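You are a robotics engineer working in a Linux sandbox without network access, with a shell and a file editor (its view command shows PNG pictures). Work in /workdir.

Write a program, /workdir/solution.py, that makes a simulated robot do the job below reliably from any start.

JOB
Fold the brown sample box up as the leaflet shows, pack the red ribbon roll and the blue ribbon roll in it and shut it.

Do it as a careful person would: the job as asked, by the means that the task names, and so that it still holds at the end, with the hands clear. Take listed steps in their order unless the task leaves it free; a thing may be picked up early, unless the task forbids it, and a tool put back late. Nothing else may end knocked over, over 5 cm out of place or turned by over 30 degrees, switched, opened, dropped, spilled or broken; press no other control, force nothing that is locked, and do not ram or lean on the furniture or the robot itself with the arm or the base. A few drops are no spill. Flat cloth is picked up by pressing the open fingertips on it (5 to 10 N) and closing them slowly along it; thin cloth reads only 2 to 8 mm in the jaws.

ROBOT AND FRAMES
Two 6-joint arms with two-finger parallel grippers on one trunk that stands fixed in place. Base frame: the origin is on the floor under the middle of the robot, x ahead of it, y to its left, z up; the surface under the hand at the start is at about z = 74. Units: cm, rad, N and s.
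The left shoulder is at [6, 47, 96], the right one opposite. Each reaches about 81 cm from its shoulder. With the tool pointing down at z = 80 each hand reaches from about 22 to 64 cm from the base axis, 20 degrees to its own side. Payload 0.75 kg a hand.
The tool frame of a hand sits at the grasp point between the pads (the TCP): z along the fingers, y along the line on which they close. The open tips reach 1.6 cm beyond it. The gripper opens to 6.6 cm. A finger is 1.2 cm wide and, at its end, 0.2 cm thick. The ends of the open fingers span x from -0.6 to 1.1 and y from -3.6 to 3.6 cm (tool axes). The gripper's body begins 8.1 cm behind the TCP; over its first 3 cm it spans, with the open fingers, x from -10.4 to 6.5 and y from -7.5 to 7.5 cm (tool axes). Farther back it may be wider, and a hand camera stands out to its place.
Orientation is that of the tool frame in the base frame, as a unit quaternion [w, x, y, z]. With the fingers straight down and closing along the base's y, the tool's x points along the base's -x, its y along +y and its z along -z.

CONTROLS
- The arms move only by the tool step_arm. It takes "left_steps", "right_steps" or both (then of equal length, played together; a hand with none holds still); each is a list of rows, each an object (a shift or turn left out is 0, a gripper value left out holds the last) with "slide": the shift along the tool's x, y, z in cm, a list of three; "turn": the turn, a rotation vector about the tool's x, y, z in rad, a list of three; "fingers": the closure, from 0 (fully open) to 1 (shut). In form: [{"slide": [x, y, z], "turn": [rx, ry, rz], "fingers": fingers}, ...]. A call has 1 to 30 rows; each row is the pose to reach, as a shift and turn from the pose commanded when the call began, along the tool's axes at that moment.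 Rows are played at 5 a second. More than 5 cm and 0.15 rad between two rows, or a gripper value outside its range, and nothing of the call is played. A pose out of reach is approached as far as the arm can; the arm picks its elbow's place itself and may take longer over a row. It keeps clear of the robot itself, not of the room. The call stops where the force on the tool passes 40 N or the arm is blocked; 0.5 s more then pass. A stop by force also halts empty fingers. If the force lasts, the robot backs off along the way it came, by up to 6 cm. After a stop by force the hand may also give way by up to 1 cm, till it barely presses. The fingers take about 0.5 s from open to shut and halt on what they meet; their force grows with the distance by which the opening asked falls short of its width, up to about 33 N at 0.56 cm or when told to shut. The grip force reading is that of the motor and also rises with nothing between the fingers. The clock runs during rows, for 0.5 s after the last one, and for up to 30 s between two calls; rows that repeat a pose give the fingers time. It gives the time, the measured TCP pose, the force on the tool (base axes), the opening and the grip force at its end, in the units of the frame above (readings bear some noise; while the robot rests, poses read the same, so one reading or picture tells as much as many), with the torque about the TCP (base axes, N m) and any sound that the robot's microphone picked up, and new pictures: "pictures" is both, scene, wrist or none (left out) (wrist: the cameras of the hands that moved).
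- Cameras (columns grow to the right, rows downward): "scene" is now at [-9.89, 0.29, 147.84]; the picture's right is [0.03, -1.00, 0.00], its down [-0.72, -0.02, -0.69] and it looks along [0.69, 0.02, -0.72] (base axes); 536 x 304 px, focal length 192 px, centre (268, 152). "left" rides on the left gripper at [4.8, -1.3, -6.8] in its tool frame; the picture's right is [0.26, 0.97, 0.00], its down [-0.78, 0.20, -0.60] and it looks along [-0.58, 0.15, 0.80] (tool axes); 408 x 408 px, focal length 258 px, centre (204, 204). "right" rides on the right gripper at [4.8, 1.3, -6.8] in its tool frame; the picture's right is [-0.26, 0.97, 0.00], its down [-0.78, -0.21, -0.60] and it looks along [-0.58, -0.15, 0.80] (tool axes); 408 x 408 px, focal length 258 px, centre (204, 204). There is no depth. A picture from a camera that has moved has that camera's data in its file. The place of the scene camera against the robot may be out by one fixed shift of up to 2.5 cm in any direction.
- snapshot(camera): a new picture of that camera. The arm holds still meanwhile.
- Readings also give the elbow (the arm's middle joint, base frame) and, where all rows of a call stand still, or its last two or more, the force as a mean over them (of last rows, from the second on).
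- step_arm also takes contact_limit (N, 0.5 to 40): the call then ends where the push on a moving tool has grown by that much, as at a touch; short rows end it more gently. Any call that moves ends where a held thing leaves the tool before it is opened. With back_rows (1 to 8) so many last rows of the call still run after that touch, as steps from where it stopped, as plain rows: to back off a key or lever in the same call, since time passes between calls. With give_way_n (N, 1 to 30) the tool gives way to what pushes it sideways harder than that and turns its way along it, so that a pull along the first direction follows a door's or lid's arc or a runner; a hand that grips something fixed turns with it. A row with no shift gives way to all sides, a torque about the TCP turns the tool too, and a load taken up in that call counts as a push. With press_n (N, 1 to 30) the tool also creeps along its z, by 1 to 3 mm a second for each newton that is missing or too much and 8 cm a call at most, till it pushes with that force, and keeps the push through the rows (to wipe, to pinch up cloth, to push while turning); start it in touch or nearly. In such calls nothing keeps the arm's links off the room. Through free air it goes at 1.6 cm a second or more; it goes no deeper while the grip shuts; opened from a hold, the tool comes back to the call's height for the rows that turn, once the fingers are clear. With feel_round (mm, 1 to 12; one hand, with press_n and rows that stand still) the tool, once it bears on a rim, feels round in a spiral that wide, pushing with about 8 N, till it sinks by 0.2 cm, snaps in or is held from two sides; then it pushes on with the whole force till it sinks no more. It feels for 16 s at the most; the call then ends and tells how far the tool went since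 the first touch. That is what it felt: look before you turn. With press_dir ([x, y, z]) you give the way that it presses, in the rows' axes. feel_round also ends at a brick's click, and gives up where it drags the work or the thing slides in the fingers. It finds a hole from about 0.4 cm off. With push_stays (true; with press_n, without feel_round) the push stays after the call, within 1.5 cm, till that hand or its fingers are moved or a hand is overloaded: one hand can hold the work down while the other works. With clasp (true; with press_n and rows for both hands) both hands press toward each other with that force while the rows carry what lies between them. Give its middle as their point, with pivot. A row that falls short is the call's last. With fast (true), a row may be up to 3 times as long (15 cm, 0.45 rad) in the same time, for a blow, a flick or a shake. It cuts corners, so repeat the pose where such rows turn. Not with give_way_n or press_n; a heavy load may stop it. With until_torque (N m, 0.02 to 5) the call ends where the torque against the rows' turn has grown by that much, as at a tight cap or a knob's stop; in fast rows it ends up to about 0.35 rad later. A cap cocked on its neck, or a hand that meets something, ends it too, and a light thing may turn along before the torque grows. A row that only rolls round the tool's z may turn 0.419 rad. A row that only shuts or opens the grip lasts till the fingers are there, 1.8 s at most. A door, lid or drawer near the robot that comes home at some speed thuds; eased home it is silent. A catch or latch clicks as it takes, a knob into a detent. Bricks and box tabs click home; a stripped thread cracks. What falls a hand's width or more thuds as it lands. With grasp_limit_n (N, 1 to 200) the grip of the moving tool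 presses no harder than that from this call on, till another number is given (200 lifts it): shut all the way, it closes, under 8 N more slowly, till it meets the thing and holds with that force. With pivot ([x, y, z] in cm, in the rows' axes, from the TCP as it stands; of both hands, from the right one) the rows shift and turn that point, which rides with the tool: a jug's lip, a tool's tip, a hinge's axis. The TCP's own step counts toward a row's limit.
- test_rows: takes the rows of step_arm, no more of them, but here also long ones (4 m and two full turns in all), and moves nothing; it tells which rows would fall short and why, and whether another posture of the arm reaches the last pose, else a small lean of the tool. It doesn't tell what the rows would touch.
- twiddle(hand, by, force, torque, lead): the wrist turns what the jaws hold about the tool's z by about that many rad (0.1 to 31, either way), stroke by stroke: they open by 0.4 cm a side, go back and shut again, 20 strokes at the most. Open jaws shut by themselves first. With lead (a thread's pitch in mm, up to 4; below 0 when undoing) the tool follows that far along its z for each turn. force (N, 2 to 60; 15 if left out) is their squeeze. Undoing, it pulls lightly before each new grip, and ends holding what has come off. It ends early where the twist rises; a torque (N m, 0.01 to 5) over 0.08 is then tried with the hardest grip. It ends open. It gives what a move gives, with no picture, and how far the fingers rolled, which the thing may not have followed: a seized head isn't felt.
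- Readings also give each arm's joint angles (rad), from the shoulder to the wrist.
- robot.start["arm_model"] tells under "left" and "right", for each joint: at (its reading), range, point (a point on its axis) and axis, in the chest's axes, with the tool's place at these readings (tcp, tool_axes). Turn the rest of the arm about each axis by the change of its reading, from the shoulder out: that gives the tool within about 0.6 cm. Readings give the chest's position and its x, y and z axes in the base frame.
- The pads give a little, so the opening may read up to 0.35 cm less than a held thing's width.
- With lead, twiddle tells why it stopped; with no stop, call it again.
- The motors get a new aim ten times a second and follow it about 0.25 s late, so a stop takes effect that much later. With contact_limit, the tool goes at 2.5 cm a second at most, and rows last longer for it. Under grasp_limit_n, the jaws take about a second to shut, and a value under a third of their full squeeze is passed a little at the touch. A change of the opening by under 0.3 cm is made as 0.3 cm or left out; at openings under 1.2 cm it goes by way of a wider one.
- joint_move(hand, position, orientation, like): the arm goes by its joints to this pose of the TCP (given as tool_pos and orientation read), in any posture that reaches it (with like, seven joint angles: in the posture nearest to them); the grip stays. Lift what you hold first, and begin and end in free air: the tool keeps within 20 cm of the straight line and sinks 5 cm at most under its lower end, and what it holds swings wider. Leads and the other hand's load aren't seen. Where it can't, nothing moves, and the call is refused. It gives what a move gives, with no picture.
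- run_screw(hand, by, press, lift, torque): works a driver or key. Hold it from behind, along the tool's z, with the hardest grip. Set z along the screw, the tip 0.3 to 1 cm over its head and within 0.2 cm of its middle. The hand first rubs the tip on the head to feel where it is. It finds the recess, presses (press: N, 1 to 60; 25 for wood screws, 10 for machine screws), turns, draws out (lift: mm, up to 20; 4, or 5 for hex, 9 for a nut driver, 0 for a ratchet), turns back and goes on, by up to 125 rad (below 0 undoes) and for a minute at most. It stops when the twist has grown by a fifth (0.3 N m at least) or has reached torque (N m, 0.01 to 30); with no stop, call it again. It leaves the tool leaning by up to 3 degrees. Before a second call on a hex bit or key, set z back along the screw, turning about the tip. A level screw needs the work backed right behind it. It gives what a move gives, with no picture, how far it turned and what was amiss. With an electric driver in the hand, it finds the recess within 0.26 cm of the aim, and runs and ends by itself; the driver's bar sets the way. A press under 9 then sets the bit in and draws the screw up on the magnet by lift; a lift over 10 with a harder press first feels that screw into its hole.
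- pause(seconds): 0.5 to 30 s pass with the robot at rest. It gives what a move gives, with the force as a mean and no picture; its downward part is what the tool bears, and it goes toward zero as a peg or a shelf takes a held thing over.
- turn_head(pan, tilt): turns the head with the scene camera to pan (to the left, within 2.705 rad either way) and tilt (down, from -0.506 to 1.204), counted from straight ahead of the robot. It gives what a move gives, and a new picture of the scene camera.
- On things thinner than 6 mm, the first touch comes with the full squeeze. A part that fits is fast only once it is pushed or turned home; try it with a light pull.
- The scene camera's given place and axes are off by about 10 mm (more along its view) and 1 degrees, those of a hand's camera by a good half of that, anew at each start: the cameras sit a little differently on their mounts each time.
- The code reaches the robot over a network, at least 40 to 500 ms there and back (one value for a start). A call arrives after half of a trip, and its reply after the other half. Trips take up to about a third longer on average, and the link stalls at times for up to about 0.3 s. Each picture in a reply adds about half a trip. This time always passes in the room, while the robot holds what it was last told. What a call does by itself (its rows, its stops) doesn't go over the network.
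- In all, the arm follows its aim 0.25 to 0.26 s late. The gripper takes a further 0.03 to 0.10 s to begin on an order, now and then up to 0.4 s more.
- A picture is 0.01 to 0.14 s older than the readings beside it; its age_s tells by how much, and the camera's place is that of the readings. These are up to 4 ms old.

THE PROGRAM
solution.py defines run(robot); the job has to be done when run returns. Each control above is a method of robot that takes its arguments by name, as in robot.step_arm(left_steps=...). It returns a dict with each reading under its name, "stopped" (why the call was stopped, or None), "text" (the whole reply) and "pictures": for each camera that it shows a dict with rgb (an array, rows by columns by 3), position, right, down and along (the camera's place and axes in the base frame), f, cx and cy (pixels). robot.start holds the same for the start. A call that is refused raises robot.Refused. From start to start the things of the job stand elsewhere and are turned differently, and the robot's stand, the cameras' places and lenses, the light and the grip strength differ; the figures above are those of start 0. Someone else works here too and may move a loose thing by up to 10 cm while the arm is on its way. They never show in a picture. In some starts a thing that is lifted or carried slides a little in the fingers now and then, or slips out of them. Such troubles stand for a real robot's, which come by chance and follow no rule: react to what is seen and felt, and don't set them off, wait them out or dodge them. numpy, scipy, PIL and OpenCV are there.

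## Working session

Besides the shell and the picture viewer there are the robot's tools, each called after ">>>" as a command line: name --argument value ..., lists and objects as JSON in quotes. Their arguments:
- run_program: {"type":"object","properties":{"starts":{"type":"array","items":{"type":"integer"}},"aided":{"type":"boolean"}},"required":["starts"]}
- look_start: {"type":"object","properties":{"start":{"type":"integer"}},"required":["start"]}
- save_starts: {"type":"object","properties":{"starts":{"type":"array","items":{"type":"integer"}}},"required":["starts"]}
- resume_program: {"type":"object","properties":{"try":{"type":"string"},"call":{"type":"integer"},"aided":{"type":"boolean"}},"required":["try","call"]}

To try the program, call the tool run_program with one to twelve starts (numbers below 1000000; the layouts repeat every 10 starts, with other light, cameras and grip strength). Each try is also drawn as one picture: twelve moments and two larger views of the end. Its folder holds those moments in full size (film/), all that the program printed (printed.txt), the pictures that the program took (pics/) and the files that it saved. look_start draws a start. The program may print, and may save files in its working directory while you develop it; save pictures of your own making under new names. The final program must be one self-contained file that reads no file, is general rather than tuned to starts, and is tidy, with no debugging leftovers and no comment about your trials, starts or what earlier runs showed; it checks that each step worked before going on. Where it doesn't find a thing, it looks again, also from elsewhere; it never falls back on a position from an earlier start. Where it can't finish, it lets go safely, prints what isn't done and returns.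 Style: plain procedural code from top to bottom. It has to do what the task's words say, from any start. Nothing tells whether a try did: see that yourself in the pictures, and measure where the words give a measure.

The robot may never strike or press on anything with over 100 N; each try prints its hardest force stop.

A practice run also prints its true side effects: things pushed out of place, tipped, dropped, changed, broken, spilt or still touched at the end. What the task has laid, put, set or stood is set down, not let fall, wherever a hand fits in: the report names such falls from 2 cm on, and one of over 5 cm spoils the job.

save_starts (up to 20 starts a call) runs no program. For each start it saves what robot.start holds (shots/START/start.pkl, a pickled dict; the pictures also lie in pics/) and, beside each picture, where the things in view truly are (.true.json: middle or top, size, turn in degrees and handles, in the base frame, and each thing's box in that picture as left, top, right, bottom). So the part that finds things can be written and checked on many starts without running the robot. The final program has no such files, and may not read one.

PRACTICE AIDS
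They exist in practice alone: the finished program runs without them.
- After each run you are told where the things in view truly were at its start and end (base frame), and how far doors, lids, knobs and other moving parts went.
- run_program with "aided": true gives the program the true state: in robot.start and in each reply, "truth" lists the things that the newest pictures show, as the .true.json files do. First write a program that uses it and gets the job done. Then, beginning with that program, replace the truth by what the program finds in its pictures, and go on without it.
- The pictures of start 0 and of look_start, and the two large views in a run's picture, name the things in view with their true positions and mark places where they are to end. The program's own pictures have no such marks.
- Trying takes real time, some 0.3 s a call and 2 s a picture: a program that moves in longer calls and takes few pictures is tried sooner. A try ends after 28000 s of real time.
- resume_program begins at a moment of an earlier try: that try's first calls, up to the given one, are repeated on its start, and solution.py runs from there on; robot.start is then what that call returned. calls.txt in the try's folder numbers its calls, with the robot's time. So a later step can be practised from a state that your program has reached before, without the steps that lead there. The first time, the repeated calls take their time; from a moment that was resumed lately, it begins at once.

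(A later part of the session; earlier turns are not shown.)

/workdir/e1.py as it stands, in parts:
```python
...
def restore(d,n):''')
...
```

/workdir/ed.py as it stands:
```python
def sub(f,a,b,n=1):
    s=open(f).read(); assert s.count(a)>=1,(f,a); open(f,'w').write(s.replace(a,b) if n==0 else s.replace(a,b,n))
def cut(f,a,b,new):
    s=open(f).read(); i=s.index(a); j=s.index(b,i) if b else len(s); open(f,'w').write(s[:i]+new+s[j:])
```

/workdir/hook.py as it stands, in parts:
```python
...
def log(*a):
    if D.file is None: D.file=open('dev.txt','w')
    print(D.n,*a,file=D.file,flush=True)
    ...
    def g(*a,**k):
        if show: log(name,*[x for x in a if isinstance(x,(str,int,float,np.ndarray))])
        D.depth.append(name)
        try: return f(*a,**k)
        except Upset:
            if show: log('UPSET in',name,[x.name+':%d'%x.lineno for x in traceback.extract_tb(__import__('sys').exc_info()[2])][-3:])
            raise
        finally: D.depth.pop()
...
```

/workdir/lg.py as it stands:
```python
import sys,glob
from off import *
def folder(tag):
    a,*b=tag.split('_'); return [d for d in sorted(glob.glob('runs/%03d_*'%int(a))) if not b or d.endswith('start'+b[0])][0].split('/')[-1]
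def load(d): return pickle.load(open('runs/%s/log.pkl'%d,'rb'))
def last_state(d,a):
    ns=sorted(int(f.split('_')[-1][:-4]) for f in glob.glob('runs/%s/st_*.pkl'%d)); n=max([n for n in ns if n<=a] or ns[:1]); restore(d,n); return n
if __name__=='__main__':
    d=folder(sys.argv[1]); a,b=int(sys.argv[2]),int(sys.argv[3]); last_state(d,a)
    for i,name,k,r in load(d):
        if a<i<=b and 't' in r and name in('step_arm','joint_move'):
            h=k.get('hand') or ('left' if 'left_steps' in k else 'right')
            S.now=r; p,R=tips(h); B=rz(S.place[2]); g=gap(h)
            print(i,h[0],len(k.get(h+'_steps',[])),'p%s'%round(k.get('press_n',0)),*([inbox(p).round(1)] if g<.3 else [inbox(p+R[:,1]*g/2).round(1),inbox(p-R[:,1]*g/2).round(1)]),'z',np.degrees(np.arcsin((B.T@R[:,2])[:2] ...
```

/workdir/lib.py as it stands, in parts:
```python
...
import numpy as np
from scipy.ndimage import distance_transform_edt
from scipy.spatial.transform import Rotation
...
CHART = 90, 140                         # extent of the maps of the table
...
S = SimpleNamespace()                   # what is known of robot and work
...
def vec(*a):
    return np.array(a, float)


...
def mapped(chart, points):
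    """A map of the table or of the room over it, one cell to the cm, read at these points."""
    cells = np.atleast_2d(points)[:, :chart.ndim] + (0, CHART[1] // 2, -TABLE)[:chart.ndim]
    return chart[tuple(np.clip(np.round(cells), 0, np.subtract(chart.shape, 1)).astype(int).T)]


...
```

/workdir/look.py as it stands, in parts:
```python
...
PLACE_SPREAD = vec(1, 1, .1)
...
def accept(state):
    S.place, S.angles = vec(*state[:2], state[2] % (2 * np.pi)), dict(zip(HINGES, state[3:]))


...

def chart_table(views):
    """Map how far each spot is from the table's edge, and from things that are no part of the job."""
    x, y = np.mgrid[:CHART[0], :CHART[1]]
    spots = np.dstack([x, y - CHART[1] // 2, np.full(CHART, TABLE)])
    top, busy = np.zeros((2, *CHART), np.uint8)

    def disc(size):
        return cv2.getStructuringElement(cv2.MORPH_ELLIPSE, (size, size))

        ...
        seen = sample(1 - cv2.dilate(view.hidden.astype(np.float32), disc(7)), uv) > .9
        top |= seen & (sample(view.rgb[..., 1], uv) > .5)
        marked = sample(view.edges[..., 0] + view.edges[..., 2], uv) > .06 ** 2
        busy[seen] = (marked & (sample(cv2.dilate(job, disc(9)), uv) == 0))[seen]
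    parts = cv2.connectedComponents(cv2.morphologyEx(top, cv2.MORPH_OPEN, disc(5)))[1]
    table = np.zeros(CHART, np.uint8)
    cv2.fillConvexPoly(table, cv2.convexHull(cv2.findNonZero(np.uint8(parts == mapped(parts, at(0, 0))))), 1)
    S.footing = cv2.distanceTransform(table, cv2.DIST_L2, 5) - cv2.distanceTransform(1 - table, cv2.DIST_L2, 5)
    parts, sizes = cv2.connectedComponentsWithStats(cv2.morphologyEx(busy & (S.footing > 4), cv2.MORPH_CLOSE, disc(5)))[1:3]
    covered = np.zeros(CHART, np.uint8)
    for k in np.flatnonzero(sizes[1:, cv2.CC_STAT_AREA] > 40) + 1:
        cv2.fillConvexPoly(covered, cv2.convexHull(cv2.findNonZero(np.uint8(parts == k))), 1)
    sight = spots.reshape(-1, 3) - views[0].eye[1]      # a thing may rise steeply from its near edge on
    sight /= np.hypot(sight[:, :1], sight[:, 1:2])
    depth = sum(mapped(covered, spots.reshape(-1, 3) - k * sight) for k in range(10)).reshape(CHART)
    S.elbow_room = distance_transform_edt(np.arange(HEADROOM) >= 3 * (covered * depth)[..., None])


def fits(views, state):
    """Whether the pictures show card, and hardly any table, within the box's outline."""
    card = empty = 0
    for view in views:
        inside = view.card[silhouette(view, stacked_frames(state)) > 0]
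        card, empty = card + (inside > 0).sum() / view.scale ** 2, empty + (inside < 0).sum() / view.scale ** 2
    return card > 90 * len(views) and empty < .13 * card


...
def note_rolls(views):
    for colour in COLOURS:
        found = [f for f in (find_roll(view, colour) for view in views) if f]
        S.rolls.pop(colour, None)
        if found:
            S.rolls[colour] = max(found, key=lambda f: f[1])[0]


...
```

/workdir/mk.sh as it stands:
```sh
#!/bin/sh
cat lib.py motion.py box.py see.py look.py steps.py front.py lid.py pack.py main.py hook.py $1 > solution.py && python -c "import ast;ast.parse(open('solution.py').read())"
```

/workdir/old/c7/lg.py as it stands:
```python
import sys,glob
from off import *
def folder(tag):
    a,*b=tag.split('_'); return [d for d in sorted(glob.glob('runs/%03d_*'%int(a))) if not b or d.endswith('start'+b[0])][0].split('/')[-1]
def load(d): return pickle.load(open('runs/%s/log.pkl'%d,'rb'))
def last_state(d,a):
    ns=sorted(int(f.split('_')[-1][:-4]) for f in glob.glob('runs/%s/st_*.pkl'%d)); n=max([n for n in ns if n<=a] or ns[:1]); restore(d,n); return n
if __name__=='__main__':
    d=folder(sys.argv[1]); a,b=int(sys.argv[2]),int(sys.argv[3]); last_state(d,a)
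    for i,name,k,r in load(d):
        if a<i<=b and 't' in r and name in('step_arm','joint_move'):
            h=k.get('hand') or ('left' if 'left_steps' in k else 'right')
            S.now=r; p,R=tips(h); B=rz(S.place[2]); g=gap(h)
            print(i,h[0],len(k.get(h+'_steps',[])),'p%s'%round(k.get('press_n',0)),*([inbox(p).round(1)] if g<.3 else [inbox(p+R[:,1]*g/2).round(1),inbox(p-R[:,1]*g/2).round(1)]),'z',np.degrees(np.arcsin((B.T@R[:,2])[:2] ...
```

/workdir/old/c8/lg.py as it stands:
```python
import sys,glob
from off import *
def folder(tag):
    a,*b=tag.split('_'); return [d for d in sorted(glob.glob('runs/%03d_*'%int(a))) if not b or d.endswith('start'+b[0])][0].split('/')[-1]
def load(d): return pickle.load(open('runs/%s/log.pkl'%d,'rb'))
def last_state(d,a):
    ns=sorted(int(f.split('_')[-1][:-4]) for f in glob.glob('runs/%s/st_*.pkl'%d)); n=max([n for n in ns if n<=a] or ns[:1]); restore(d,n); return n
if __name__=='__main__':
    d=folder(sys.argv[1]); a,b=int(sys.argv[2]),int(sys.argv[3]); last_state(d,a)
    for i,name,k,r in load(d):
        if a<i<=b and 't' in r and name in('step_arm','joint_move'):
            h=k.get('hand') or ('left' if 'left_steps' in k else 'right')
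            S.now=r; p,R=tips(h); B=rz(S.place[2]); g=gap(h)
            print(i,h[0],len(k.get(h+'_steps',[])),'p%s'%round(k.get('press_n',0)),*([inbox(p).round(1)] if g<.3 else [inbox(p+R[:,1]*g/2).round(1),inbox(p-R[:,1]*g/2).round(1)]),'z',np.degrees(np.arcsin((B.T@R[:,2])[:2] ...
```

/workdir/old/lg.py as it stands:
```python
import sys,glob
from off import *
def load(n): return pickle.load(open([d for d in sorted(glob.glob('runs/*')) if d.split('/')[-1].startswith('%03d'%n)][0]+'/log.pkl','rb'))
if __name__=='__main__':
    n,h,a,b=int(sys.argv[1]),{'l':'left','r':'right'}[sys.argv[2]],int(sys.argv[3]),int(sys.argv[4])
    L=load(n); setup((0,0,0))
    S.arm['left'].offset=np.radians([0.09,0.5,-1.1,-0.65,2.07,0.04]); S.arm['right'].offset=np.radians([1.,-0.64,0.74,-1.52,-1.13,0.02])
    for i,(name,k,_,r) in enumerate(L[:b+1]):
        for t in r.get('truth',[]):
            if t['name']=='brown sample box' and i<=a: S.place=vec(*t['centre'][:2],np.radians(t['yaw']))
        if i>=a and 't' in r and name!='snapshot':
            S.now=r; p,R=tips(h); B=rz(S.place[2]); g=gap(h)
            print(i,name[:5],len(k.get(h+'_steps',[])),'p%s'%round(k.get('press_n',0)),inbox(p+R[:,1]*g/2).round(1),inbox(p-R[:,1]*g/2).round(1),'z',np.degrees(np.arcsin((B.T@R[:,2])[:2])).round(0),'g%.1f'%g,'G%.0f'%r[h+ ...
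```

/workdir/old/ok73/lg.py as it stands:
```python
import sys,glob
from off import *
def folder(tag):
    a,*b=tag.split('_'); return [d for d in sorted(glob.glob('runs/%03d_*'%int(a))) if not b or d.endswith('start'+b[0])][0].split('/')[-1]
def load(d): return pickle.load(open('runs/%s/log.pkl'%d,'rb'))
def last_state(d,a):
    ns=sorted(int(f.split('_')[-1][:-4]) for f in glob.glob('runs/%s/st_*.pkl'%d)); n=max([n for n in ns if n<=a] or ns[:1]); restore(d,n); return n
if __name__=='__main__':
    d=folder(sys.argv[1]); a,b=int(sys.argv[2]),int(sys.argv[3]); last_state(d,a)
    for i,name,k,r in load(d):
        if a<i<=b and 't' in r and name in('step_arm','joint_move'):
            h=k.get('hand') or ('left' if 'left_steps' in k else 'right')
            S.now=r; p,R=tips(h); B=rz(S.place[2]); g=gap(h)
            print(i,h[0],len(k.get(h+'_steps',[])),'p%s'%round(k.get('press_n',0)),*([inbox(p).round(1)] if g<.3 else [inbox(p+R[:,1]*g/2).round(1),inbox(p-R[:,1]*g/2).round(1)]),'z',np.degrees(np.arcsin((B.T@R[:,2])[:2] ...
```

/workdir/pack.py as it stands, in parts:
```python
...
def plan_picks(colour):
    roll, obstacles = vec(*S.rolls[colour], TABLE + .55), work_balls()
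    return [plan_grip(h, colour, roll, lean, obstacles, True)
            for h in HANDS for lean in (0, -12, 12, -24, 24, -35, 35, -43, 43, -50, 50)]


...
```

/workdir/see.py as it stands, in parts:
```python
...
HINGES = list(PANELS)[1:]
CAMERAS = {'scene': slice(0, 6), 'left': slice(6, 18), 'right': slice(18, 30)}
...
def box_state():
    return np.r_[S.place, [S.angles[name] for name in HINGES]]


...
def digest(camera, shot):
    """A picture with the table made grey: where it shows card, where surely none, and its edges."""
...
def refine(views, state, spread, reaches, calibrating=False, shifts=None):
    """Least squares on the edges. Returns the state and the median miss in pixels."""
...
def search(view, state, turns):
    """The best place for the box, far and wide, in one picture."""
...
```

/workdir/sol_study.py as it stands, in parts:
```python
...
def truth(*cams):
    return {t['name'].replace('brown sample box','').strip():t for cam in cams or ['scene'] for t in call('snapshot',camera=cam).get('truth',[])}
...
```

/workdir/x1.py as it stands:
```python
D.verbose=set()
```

View /workdir/runs/085_start169/film.png

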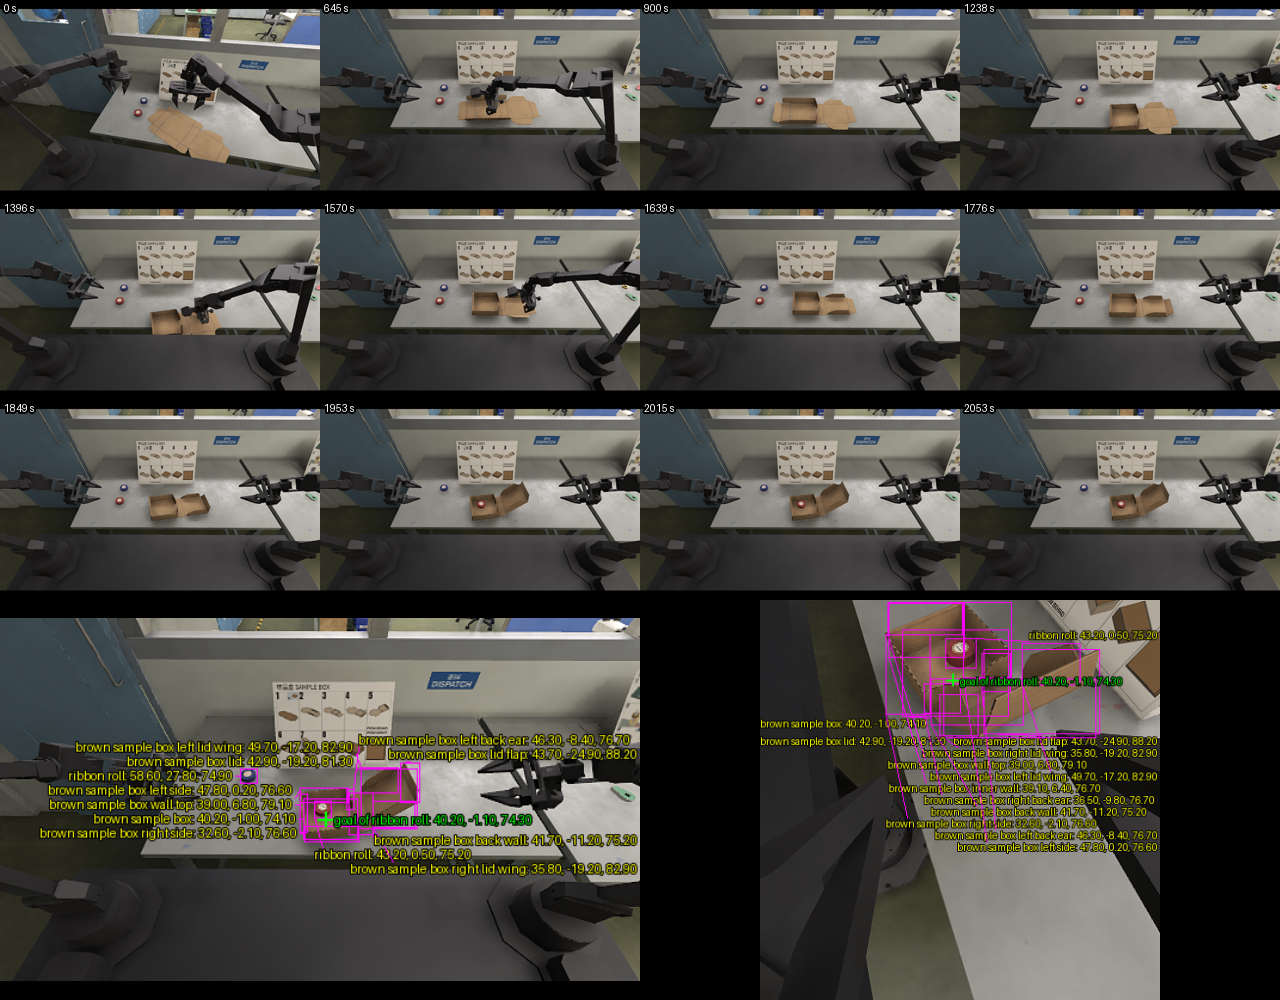

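```bash
cd /workdir && cat > f8.py <<'E'
from lg import *
d=folder(sys.argv[1]); last_state(d,int(sys.argv[2])); print(S.rolls,S.place)
for c in S.rolls:
    print(c,[(p.h[0],p.lean,round(float(p.margin),1)) for p in plan_picks(c) if p.margin>-3], 'foot',mapped(S.footing,S.rolls[c]),'elbow',mapped(S.elbow_room[...,0],S.rolls[c]))
top=(S.elbow_room==0).sum(2)
im=np.dstack([np.uint8(S.footing>0)*90]*3); im[...,2]+=np.uint8(np.clip(top*8+(top>0)*60,0,165))
for c,p in S.rolls.items(): cv2.circle(im,(int(p[1]+70),int(p[0])),3,(255,255,0),1)
cv2.imwrite('map_%s.png'%sys.argv[1],cv2.resize(im[::-1,::-1],None,fx=5,fy=5,interpolation=0))
E
python f8.py 85_169 1131; python f8.py 84_159 1131; python -c "
import cv2,numpy as np
cv2.imwrite('maps.png',np.hstack([cv2.imread('map_85_169.png'),cv2.imread('map_84_159.png')]))"; ls runs/085_start169/pics | head -30
```

```text
{'red': array([43.35,  1.5 ]), 'blue': array([58.55, 28.92])} [40.22 -0.36  3.31]
red [('l', 0, 0.9), ('l', -12, 1.1), ('l', 12, 1.2), ('l', -24, 1.3), ('l', 24, 0.7), ('l', -35, 0.1), ('l', 35, -0.1), ('l', -43, -0.2), ('l', 43, -0.1), ('l', -50, -0.2), ('l', 50, -0.2), ('r', -12, 1.2), ('r', 12, 1.5), ('r', -24, 1.5), ('r', 24, 0.7), ('r', -35, 0.8), ('r', 35, -0.2), ('r', -43, -0.3), ('r', 43, -0.1), ('r', -50, -0.1), ('r', 50, -0.5)] foot [20.] elbow [13.16]
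blue [('l', 0, -0.6), ('l', -12, -0.7), ('l', 12, -0.0), ('l', -24, -0.4), ('l', 24, -0.4), ('l', -35, -0.3), ('l', 35, -0.6), ('l', -43, -0.7), ('l', 43, -0.4), ('l', -50, -0.2), ('l', 50, -0.0)] foot [33.56] elbow [0.]
{'red': array([36.64,  0.34]), 'blue': array([43.33,  1.38])} [40.17 -0.44  3.31]
red [('l', 0, 0.9), ('l', -12, 1.1), ('l', 12, 0.8), ('l', -24, 0.6), ('l', 24, 0.2), ('l', -35, -0.1), ('l', 35, -0.1), ('l', -43, -0.2), ('l', 43, -0.1), ('l', -50, -0.2), ('l', 50, -0.2), ('r', 0, 0.9), ('r', -12, 1.3), ('r', 12, 1.5), ('r', -24, 1.1), ('r', 24, 0.6), ('r', -35, 0.6), ('r', 35, 0.1), ('r', -43, -0.1), ('r', 43, -0.1), ('r', -50, -0.1), ('r', 50, -0.2)] foot [13.] elbow [24.]
blue [('l', 0, 0.9), ('l', -12, 1.1), ('l', 12, 1.2), ('l', -24, 1.4), ('l', 24, 0.7), ('l', -35, 0.1), ('l', 35, -0.1), ('l', -43, -0.2), ('l', 43, -0.1), ('l', -50, -0.2), ('l', 50, -0.2), ('r', -12, 1.2), ('r', 12, 1.5), ('r', -24, 1.5), ('r', 24, 0.8), ('r', -35, 0.8), ('r', 35, -0.2), ('r', -43, -0.2), ('r', 43, -0.0), ('r', -50, -0.1), ('r', 50, -0.4)] foot [19.] elbow [18.03]
000_left.json
000_left.png
000_right.json
000_right.png
000_scene.json
000_scene.png
001_scene.json
001_scene.png
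006_scene.json
006_scene.png
007_left.json
007_left.png
008_right.json
008_right.png
012_left.json
012_left.png
016_left.json
016_left.png
019_left.json
019_left.png
023_left.json
023_left.png
027_left.json
027_left.png
030_left.json
030_left.png
034_left.json
034_left.png
037_scene.json
037_scene.png
```

View /workdir/maps.png

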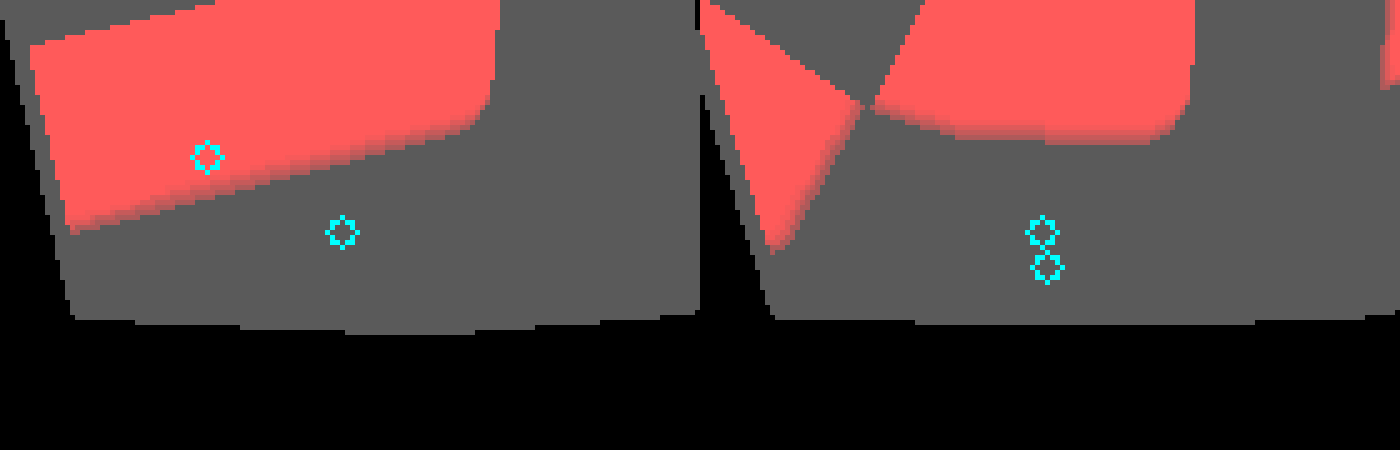

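```bash
cd /workdir && cat f5.py; sed -n 1,135p see.py; ls *.py | tr '\n' ' '
```

```text
import sys
from lg import *
from multiprocessing import Pool
def one(d):
    L=load(d)
    ns=sorted(int(f.split('_')[-1][:-4]) for f in glob.glob('runs/%s/st_*.pkl'%d))
    white=dict.fromkeys(CAMERAS, vec(155, 148, 136)); rolls={}; views=[]; bad=[]; n_ok=0; worst=0
    for i,name,k,r in L:
        n=min([n for n in ns if n>=i] or ns[-1:])
        if 't' in r: now=r
        for t in r.get('truth',[]):
            if 'roll' in t['name']: rolls[tuple(np.round(t['centre'][:2],1))]=i
        if name=='snapshot' and i in range(n-2,n+1):
            if not views: restore(d,n)
            S.now=now; S.white=white
            views.append(digest(k['camera'],r['pictures'][k['camera']]))
        if i==n and views:
            old=dict(S.rolls); note_rolls(views); views=[]
            T=[p for p,j in rolls.items() if j>i-4]
            for c in COLOURS:
                if c in S.rolls:
                    e=min([np.linalg.norm(vec(*t)-S.rolls[c]) for t in T]+[99])
                    if e>2: bad.append((i,c,S.rolls[c].round(),round(e,1)))
                    else: n_ok+=1; worst=max(worst,e)
                elif c in old: bad.append((i,c,'lost',old[c].round()))
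    return d,n_ok,round(worst,1),bad
if __name__=='__main__':
    ds=[d.split('/')[-1] for r in sys.argv[1:] for d in sorted(glob.glob('runs/%03d_*'%int(r)))]
    with Pool(2) as p:
        for x in p.map(one,ds): print(*x)


# ---------------------------------------------------------------- matching the box to pictures
# The box's state is one vector: x, y, turn, then the angle of each crease. The cameras' errors are
# another: turn and shift of the scene camera, then turn, shift and joint offsets for each hand.

HINGES = list(PANELS)[1:]
CAMERAS = {'scene': slice(0, 6), 'left': slice(6, 18), 'right': slice(18, 30)}
ERROR_SPREAD = np.array([.02] * 3 + [2.] * 3 + ([.01] * 3 + [.4] * 3 + [.015] * 3 + [.03, .03, .05]) * 2)
WARM = .22          # log of red over blue, halfway from the table to the card


def make_rim():
    """Points along all edges of the panels: the panel's number, the point, and the ways along and out."""
    rim = []
    for k, (name, panel) in enumerate(PANELS.items()):
        for a, b in zip(panel.outline, np.roll(panel.outline, -1, 0)):
            n = int(np.linalg.norm(b - a) / .9) or 1
            for point in np.linspace(a, b, 2 * n + 1)[1::2]:
                tab = name == 'inner wall' and point[1] < -18.4 and 2.5 < abs(point[0]) < 5.9
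                rim.append((k, point - (0, .28 * tab, 0), unit(b - a), np.cross(unit(b - a), UP)))
    return [np.array(column) for column in zip(*rim)]


RIM_PANEL, RIM_POINT, RIM_ALONG, RIM_OUT = make_rim()
CORNERS = np.array([np.pad(p.outline, ((0, 7 - len(p.outline)), (0, 0)), 'edge') for p in PANELS.values()])
SPANS = np.roll(CORNERS, -1, 1) - CORNERS
FENCES = np.dstack([-SPANS[..., 1], SPANS[..., 0], np.cross(CORNERS, SPANS)[..., 2]])


def box_state():
    return np.r_[S.place, [S.angles[name] for name in HINGES]]


def stacked_frames(state):
    R, p = zip(*panel_frames(state[:3], dict(zip(HINGES, state[3:]))).values())
    return np.array(R), np.array(p)


def eye(view, errors=None):
    """A camera's axes and place, corrected."""
    e = (S.errors if errors is None else errors)[CAMERAS[view.camera]]
    if view.camera == 'scene':
        return view.R @ rot(e[:3]), view.p + e[3:]
    tcp, R = chain(view.camera, view.q + e[6:])[:2]
    return R @ view.R @ rot(e[:3]), tcp + R @ (view.p + e[3:6])


def pixels(view, seen):
    """Where points given in the camera's axes show."""
    return view.centre + view.f * seen[..., :2] / np.maximum(seen[..., 2:], 1)


def project(view, points):
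    return pixels(view, (points - view.eye[1]) @ view.eye[0])


def ground(view, uv, height=0.):
    """The points at this height over the table that show at these pixels."""
    ray = np.insert((uv - view.centre) / view.f, 2, 1, -1) @ view.eye[0].T
    return view.eye[1] + ray * (TABLE + height - view.eye[1][2]) / np.minimum(ray[..., 2:], -.01)


def sample(image, uv):
    uv = uv.astype(np.float32)
    return cv2.remap(image, uv[..., 0], uv[..., 1], cv2.INTER_LINEAR)


def robot_mask(view, shape):
    mask = np.zeros(shape, np.uint8)
    for h in HANDS:
        q = joints(h) + S.arm[h].offset
        points = chain(h, q)[2]
        upper = np.c_[np.linspace(points[2], points[1], 9), np.full(9, 4.)]
        fore = np.c_[np.linspace(points[2], points[3], 9), np.full(9, 3.5)]
        balls = np.vstack([arm_balls(h, q, gap(h)), upper, fore])
        seen = (balls[:, :3] - view.eye[1]) @ view.eye[0]
        for uv, depth, radius in zip(pixels(view, seen), seen[:, 2], balls[:, 3]):
            if depth > radius + 1.5:
                cv2.circle(mask, (int(uv[0]), int(uv[1])), int(view.f * radius / depth), 1, -1)
    return mask > 0


def table_colour(colours, last):
    """These pixels show mostly table and card. Whatever the colour cast, the card is warmer by the same step."""
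    lit = colours[colours[:, 1] > min(85, .6 * np.percentile(colours[:, 1], 90))]
    warmth = np.log(lit[:, 0] / lit[:, 2])
    casts = np.linspace(-.5, .7, 61)
    table, card = (np.sqrt((np.abs(warmth[::7, None] - casts - step) < .07).mean(0)) for step in (0, 2 * WARM))
    cast = casts[np.argmax(table + card - .3 * np.abs(casts - np.log(last[0] / last[2])))]
    grey = lit[np.abs(warmth - cast) < .15]
    return np.median(grey, 0) if len(grey) > 500 else last


def digest(camera, shot):
    """A picture with the table made grey: where it shows card, where surely none, and its edges."""
    view = SimpleNamespace(camera=camera, f=shot['f'], centre=vec(shot['cx'], shot['cy']) - .5,
                           R=np.array([shot['right'], shot['down'], shot['along']]).T, p=vec(*shot['position']))
    if camera != 'scene':
        view.q = joints(camera)
        tcp, R = chain(camera, view.q)[:2]
        view.R, view.p = R.T @ view.R, R.T @ (view.p - tcp)
    view.eye = eye(view)
    rgb = cv2.GaussianBlur(shot['rgb'].astype(np.float32), (0, 0), .6) + 4
    grid = np.dstack(np.mgrid[:rgb.shape[0], :rgb.shape[1]][::-1])
    view.hidden = hidden = robot_mask(view, rgb.shape[:2]) | (ground(view, grid, DECK[1] - TABLE)[..., 0] < DECK[0] + 1)
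    spots = ground(view, grid)
    near = ~hidden & (np.hypot(spots[..., 0] - 45, spots[..., 1] / 2) < 24)
    if near.sum() > 500:
        S.white[camera] = table_colour(rgb[near], S.white[camera])
    view.rgb = rgb = rgb / S.white[camera]
    view.warm = np.log(rgb[..., 0] / rgb[..., 2])
    yellow = np.log(rgb[..., 1] / rgb[..., 2]) - .57 * view.warm
    card = (view.warm > WARM) & (np.abs(yellow) < .06 + .15 * view.warm) & (rgb[..., 0] > .27)
    clear = (np.abs(view.warm) <= WARM) & (rgb[..., 1] > .38)
    view.card = (card * 1. - clear).astype(np.float32) * ~hidden
    view.stray = cv2.dilate(((rgb[..., 0] < .2) | hidden).astype(np.float32), np.ones((5, 5)))
    shade = np.log(rgb[..., 1])
    gx, gy = (cv2.Sobel(shade, -1, *d, scale=.125) for d in ((1, 0), (0, 1)))
    view.edges = cv2.GaussianBlur(np.dstack([gx * gx, 2 * gx * gy, gy * gy]), (0, 0), .8)
    view.scale = view.f / np.linalg.norm(view.eye[1] - vec(42, 0, TABLE))
    return view


def picture(camera):
    return digest(camera, call('snapshot', camera=camera)['pictures'][camera])


def silhouette(view, frames):
    R, p = frames
    mask = np.zeros(view.card.shape, np.uint8)
    for corners in project(view, CORNERS @ R.transpose(0, 2, 1) + p[:, None]):
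        cv2.fillConvexPoly(mask, (16 * corners).astype(np.int32), 1, shift=4)
    return mask

an.py ba.py box.py cal.py ch.py cs.py dev.py dv.py e1.py e2.py e3.py e4.py e5.py e6.py e7.py e8.py ed.py f1.py f2.py f3.py f4.py f5.py f6.py f7.py f8.py fing.py fm.py front.py hook.py k1.py lg.py lg2.py lib.py lid.py look.py m1.py m2.py m3.py m4.py m5.py m6.py m7.py main.py mock.py mont.py motion.py o1.py o2.py o3.py o4.py o5.py o6.py o7.py off.py pack.py rr.py rv.py s1.py s2.py s3.py s4.py s5.py see.py sol_study.py solution.py steps.py study.py t1.py t2.py t3.py t4.py t5.py t6.py t7.py top.py top2.py top3.py tru.py un.py v1.py v2.py v3.py v4.py v5.py v6.py v7.py v8.py vw.py x1.py x2.py x3.py x4.py x5.py x6.py x7.py 
```

```bash
cd /workdir && cat > f9.py <<'E'
# cache the views that chart_table gets at the end of the survey
import sys
from lg import *
from multiprocessing import Pool
def one(d):
    L=load(d); lines=open('runs/%s/dev.txt'%d).read().split('\n')
    n0=[int(l.split()[0]) for l in lines if 'calibrated' in l][-1]
    ns=sorted(int(f.split('_')[-1][:-4]) for f in glob.glob('runs/%s/st_*.pkl'%d)); restore(d,ns[0])
    S.white=dict.fromkeys(CAMERAS, vec(155, 148, 136)); S.angles=dict.fromkeys(HINGES,0.); views=[]; truth={}
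    for i,name,k,r in L:
        if 't' in r: S.now=r
        for t in r.get('truth',[]):
            if 'leaflet' in t['name']: truth['leaflet']=t
        if i==1 or len(views)==1 and i>n0 and name=='snapshot' and k['camera']=='scene':
            views.append(digest('scene',r['pictures']['scene'])); T=r.get('truth',[])
        if len(views)==2 and i>n0+60: break
    bx=[t for t in T if t['name']=='brown sample box']
    v=views[1]; st=search(v,box_state(),range(0,360,10)); st=refine([v],st,np.r_[2*PLACE_SPREAD,0*st[3:]],(2,1,.5))[0]; accept(st)
    S.footing=np.full(CHART,50.); S.rolls={}; note_rolls([v])
    for v in views:
        del v.warm,v.stray,v.card
        v.card=np.zeros(v.hidden.shape,np.uint8)
    pickle.dump((views,{k:getattr(S,k) for k in('errors','place','angles','rolls','arm')},truth),open('charts/%s.pkl'%d,'wb')); return d,S.place.round(1),len(S.rolls),'leaflet' in truth
if __name__=='__main__':
    os.makedirs('charts',exist_ok=True)
    ds=[d.split('/')[-1] for r in sys.argv[1:] for d in sorted(glob.glob('runs/%03d_*'%int(r))) if os.path.exists(d+'/log.pkl')]
    with Pool(2) as p:
        for x in p.map(one,ds): print(*x,end=' | ')
E
time python f9.py 80 82 83 84 85
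```

```text
080_start50 [ 32.6 -18.8   2.6] 2 True | 080_start51 [46.2  4.4  3.2] 2 False | 080_start52 [46.4  3.6  3.1] 2 True | 080_start53 [41.6  4.3  2.5] 2 True | 080_start54 [43.7  1.3  3.4] 2 True | 080_start55 [46.6 -2.   3.3] 2 False | 080_start56 [ 41.7 -20.2   2.3] 2 True | 080_start57 [44.5 -2.2  3.7] 2 True | 080_start58 [40.8  7.   2.7] 2 True | 080_start59 [39.9  2.3  2.7] 2 True | 080_start60 [ 32.4 -18.8   2.6] 2 True | 080_start61 [46.2  4.4  3.2] 2 True | 082_start106 [ 42.1 -20.9   2.3] 2 True | 082_start109 [39.9  2.2  2.7] 2 True | 082_start110 [ 32.5 -18.8   2.6] 2 True | 082_start112 [46.4  3.6  3.1] 2 False | 082_start113 [41.8  4.4  2.5] 2 True | 082_start116 [ 41.6 -20.2   2.3] 2 True | 082_start119 [39.9  2.3  2.7] 2 True | 082_start120 [ 32.5 -18.8   2.6] 2 True | 082_start126 [ 41.6 -20.2   2.3] 2 True | 082_start129 [39.9  2.2  2.7] 2 True | 083_start106 [ 41.7 -20.3   2.3] 2 True | 083_start130 [ 32.4 -18.7   2.6] 2 True | 083_start131 [46.2  4.4  3.2] 2 True | 083_start132 [46.5  3.6  3.1] 2 True | 083_start133 [41.7  4.4  2.5] 2 True | 083_start134 [43.7  1.5  3.4] 2 True | 083_start135 [46.7 -2.1  3.3] 2 True | 083_start136 [ 41.7 -20.3   2.3] 2 True | 083_start137 [44.5 -2.3  3.7] 2 True | 083_start138 [40.9  6.9  2.7] 2 True | 083_start139 [39.8  2.2  2.7] 2 True | 083_start149 [39.8  2.3  2.7] 2 True | 084_start150 [ 32.6 -18.8   2.6] 2 True | 084_start151 [46.2  4.5  3.2] 2 True | 084_start152 [46.4  3.6  3.1] 2 True | 084_start153 [41.8  4.4  2.5] 2 True | 084_start154 [43.8  1.3  3.4] 2 True | 084_start155 [46.7 -2.1  3.3] 2 True | 084_start156 [ 41.6 -20.3   2.3] 2 True | 084_start157 [44.5 -2.4  3.7] 2 True | 084_start158 [40.9  6.9  2.7] 2 True | 084_start159 [39.9  2.2  2.7] 2 True | 084_start160 [ 32.5 -18.9   2.6] 2 True |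 084_start166 [ 41.6 -20.3   2.3] 2 True | 085_start161 [46.1  4.4  3.2] 2 True | 085_start162 [46.3  3.5  3.1] 2 True | 085_start163 [41.7  4.4  2.5] 2 True | 085_start164 [43.7  1.3  3.4] 2 True | 085_start165 [46.8 -2.1  3.3] 2 True | 085_start167 [44.5 -2.4  3.7] 2 True | 085_start168 [40.9  7.   2.7] 2 True | 085_start169 [39.9  2.2  2.7] 2 True | 085_start170 [ 32.5 -18.9   2.6] 2 True | 085_start171 [46.1  4.4  3.2] 2 True | 085_start174 [43.8  1.3  3.4] 2 True | 085_start176 [ 41.6 -20.3   2.3] 2 True | 
real	0m14.811s
user	0m21.261s
sys	0m4.093s
```

```bash
cd /workdir && cat > f10.py <<'E'
import sys,inspect
from lg import *
import off
src=open('look.py').read(); src=src[src.index('def chart_table'):src.index('def fits')]
def run_chart(d):
    views,st,truth=pickle.load(open('charts/%s.pkl'%d,'rb')); vars(S).update(st); g=dict(vars(off)); exec(src.rstrip()+'\n    return locals()',g); return g['chart_table'](views),truth
def tile(d):
    L,truth=run_chart(d); im=np.dstack([np.uint8(S.footing>0)*70]*3); im[...,2]+=np.uint8(L['covered']>0)*110; im[L['busy']>0]=255
    im=cv2.resize(im[::-1,::-1],None,fx=2,fy=2,interpolation=0); px=lambda p:(int(2*(69.5-p[1])),int(2*(89.5-p[0])))
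    for c,p in S.rolls.items(): cv2.circle(im,px(p),5,(255,255,0),1)
    if truth:
        t=truth['leaflet']; cv2.circle(im,px(t['centre']),3,(0,255,0),-1)
    cv2.putText(im,d[4:],(5,172),0,.5,(0,255,255),1); return im
if __name__=='__main__':
    ds=[f.split('/')[-1][:-4] for f in sorted(glob.glob('charts/*.pkl'),key=lambda f:(f[-5],f))]
    if len(sys.argv)>1: ds=[d for d in ds if d[-1] in sys.argv[1]]
    T=[tile(d) for d in ds]; T+=[0*T[0]]*(-len(T)%6)
    cv2.imwrite('maps.png',np.vstack([np.hstack(T[k:k+6]) for k in range(0,len(T),6)]))
    print(run_chart(ds[0])[1])
E
python f10.py 06979
```

```text
{'leaflet': {'name': 'box leaflet', 'centre': [60.8, -47.5, 87.3], 'size': [42.0, 19.3, 26.5], 'yaw': -147.0, 'tilt': 0, 'foot_top_z': [74.0, 100.5]}}
```

View /workdir/maps.png

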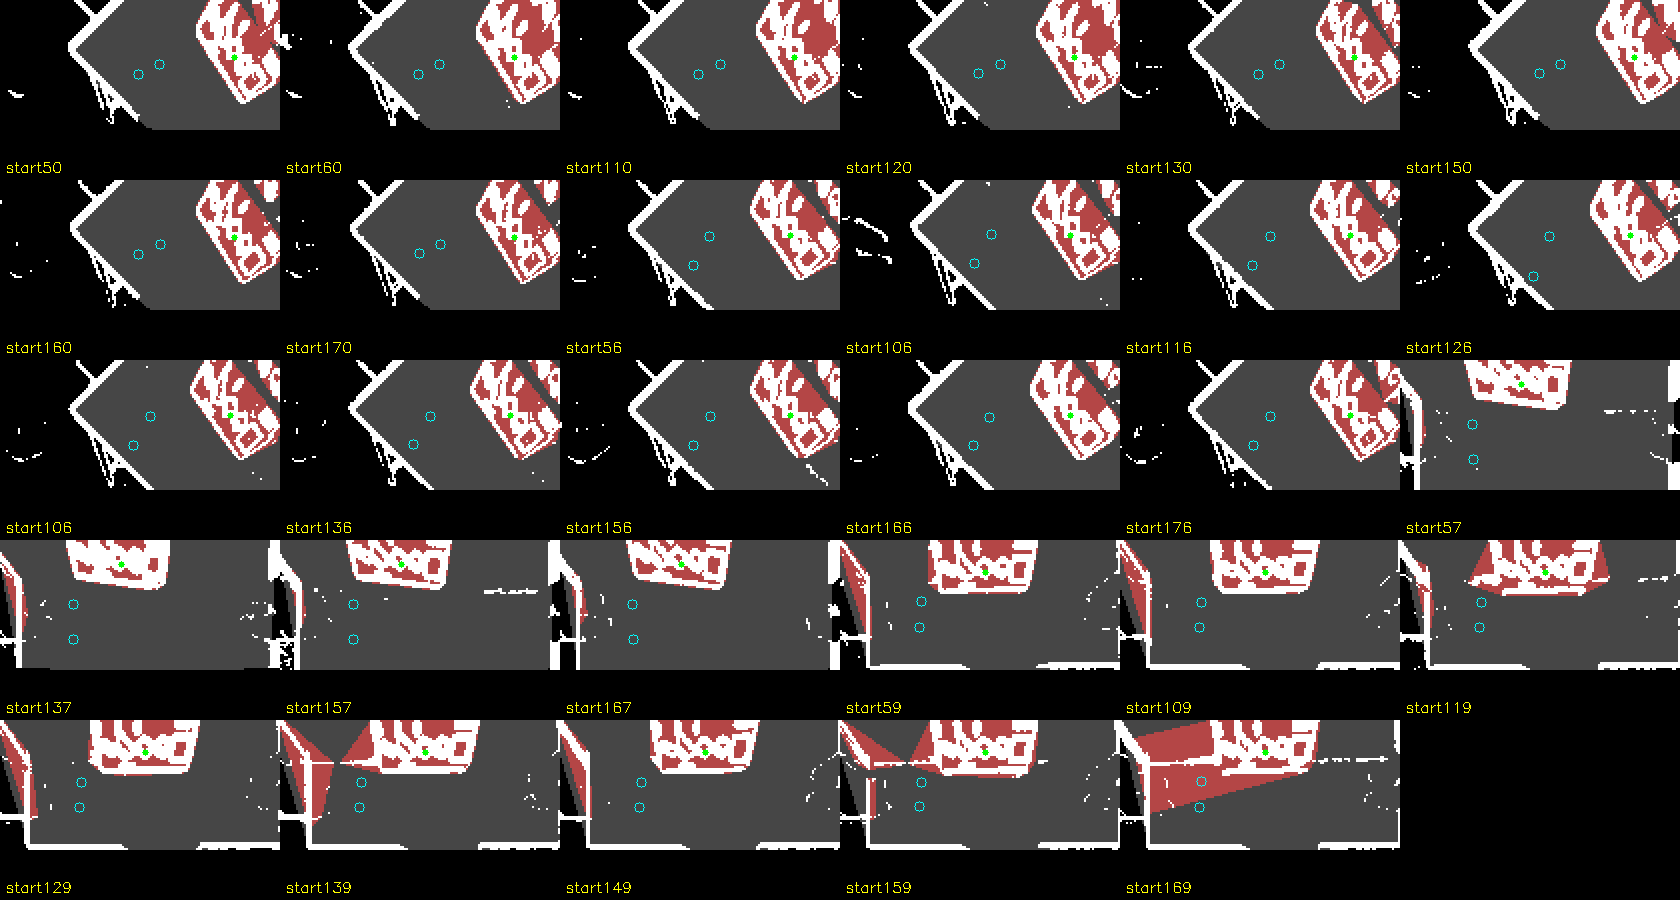

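```bash
cd /workdir && cp look.py look_r85.txt && python - <<'E'
from ed import *
sub('look.py','''    parts, sizes = cv2.connectedComponentsWithStats(cv2.morphologyEx(busy & (S.footing > 4), cv2.MORPH_CLOSE, disc(5)))[1:3]
    covered = np.zeros(CHART, np.uint8)
    for k in np.flatnonzero(sizes[1:, cv2.CC_STAT_AREA] > 40) + 1:
''','''    busy = cv2.morphologyEx(busy & (S.footing > 4), cv2.MORPH_CLOSE, disc(5))
    solid = np.uint8(binary_fill_holes(cv2.morphologyEx(busy, cv2.MORPH_CLOSE, disc(9))))
    count, parts = cv2.connectedComponents(cv2.morphologyEx(solid, cv2.MORPH_OPEN, disc(7)))     # lines are only shadows
    covered = np.zeros(CHART, np.uint8)
    for k in range(1, count):
''')
sub('lib.py','import distance_transform_edt','import binary_fill_holes, distance_transform_edt')
E
./mk.sh x1.py; python f10.py 06979
```

```text
{'leaflet': {'name': 'box leaflet', 'centre': [60.8, -47.5, 87.3], 'size': [42.0, 19.3, 26.5], 'yaw': -147.0, 'tilt': 0, 'foot_top_z': [74.0, 100.5]}}
```

View /workdir/maps.png

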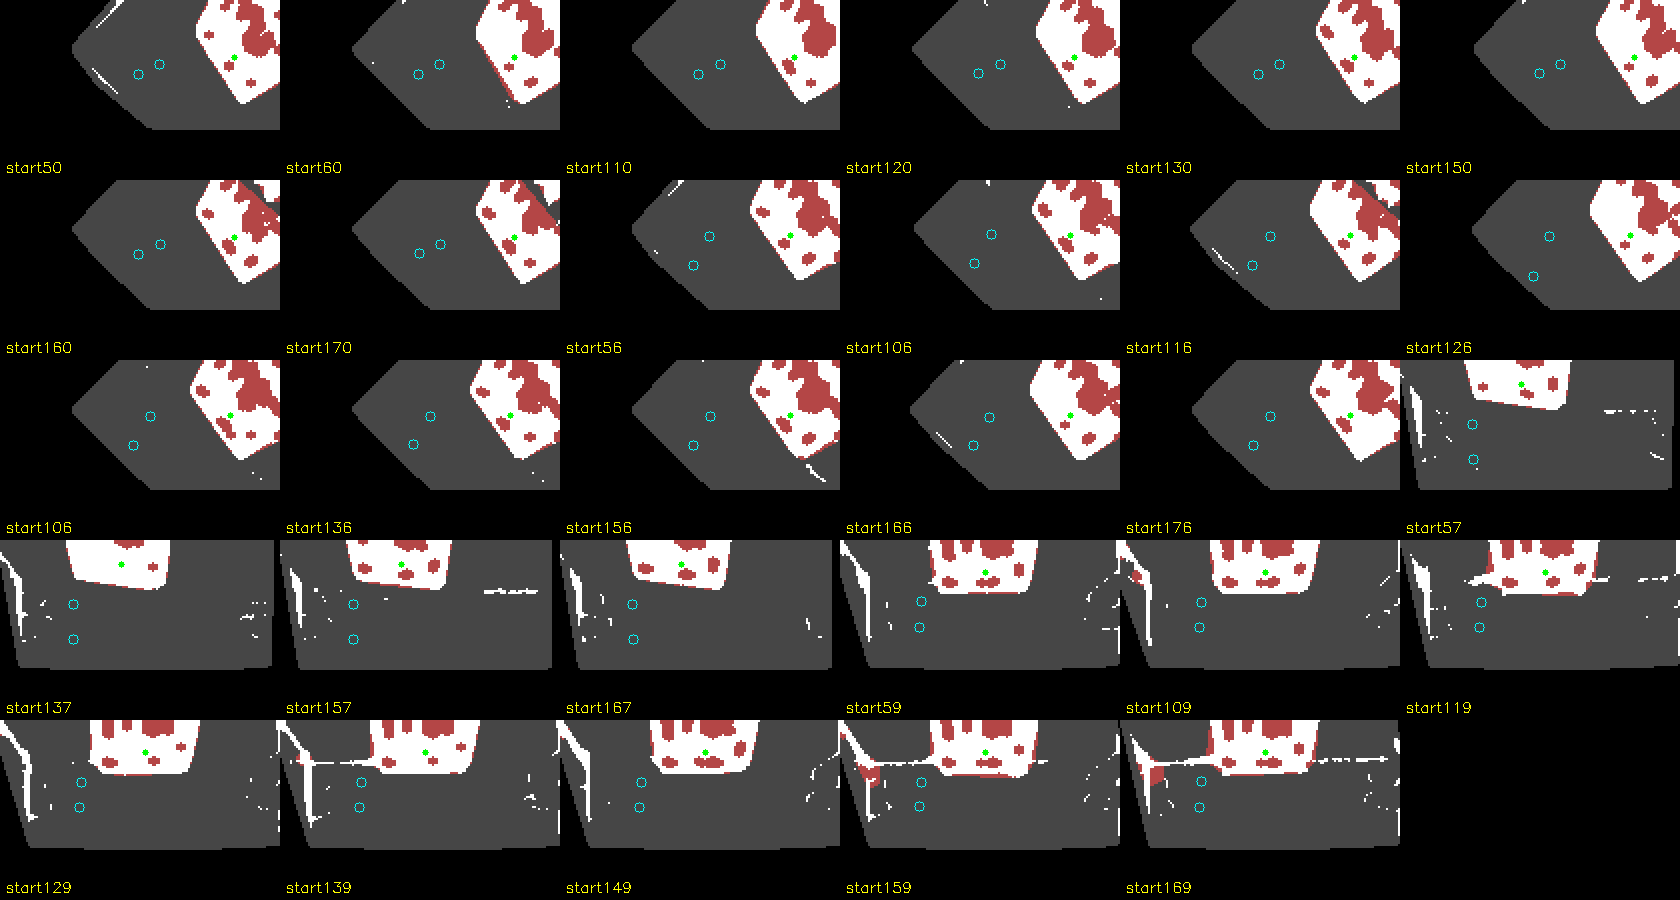

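```bash
cd /workdir && python - <<'E'
from ed import *
cut('look.py','    busy = cv2.morphologyEx(busy & (S.footing > 4)','    sight = spots.reshape','''    busy = cv2.morphologyEx(busy & (S.footing > 4), cv2.MORPH_CLOSE, disc(7))
    count, parts = cv2.connectedComponents(cv2.morphologyEx(busy, cv2.MORPH_OPEN, disc(7)))     # lines are only shadows
    covered = np.zeros(CHART, np.uint8)
    for k in range(1, count):
        cv2.fillConvexPoly(covered, cv2.convexHull(cv2.findNonZero(busy & cv2.dilate(np.uint8(parts == k), disc(5)))), 1)
''')
sub('lib.py','import binary_fill_holes, distance_transform_edt','import distance_transform_edt')
E
./mk.sh x1.py; python f10.py 0679; cp maps.png maps_a.png; python f10.py 123458
```

```text
{'leaflet': {'name': 'box leaflet', 'centre': [60.8, -47.5, 87.3], 'size': [42.0, 19.3, 26.5], 'yaw': -147.0, 'tilt': 0, 'foot_top_z': [74.0, 100.5]}}
{}
```

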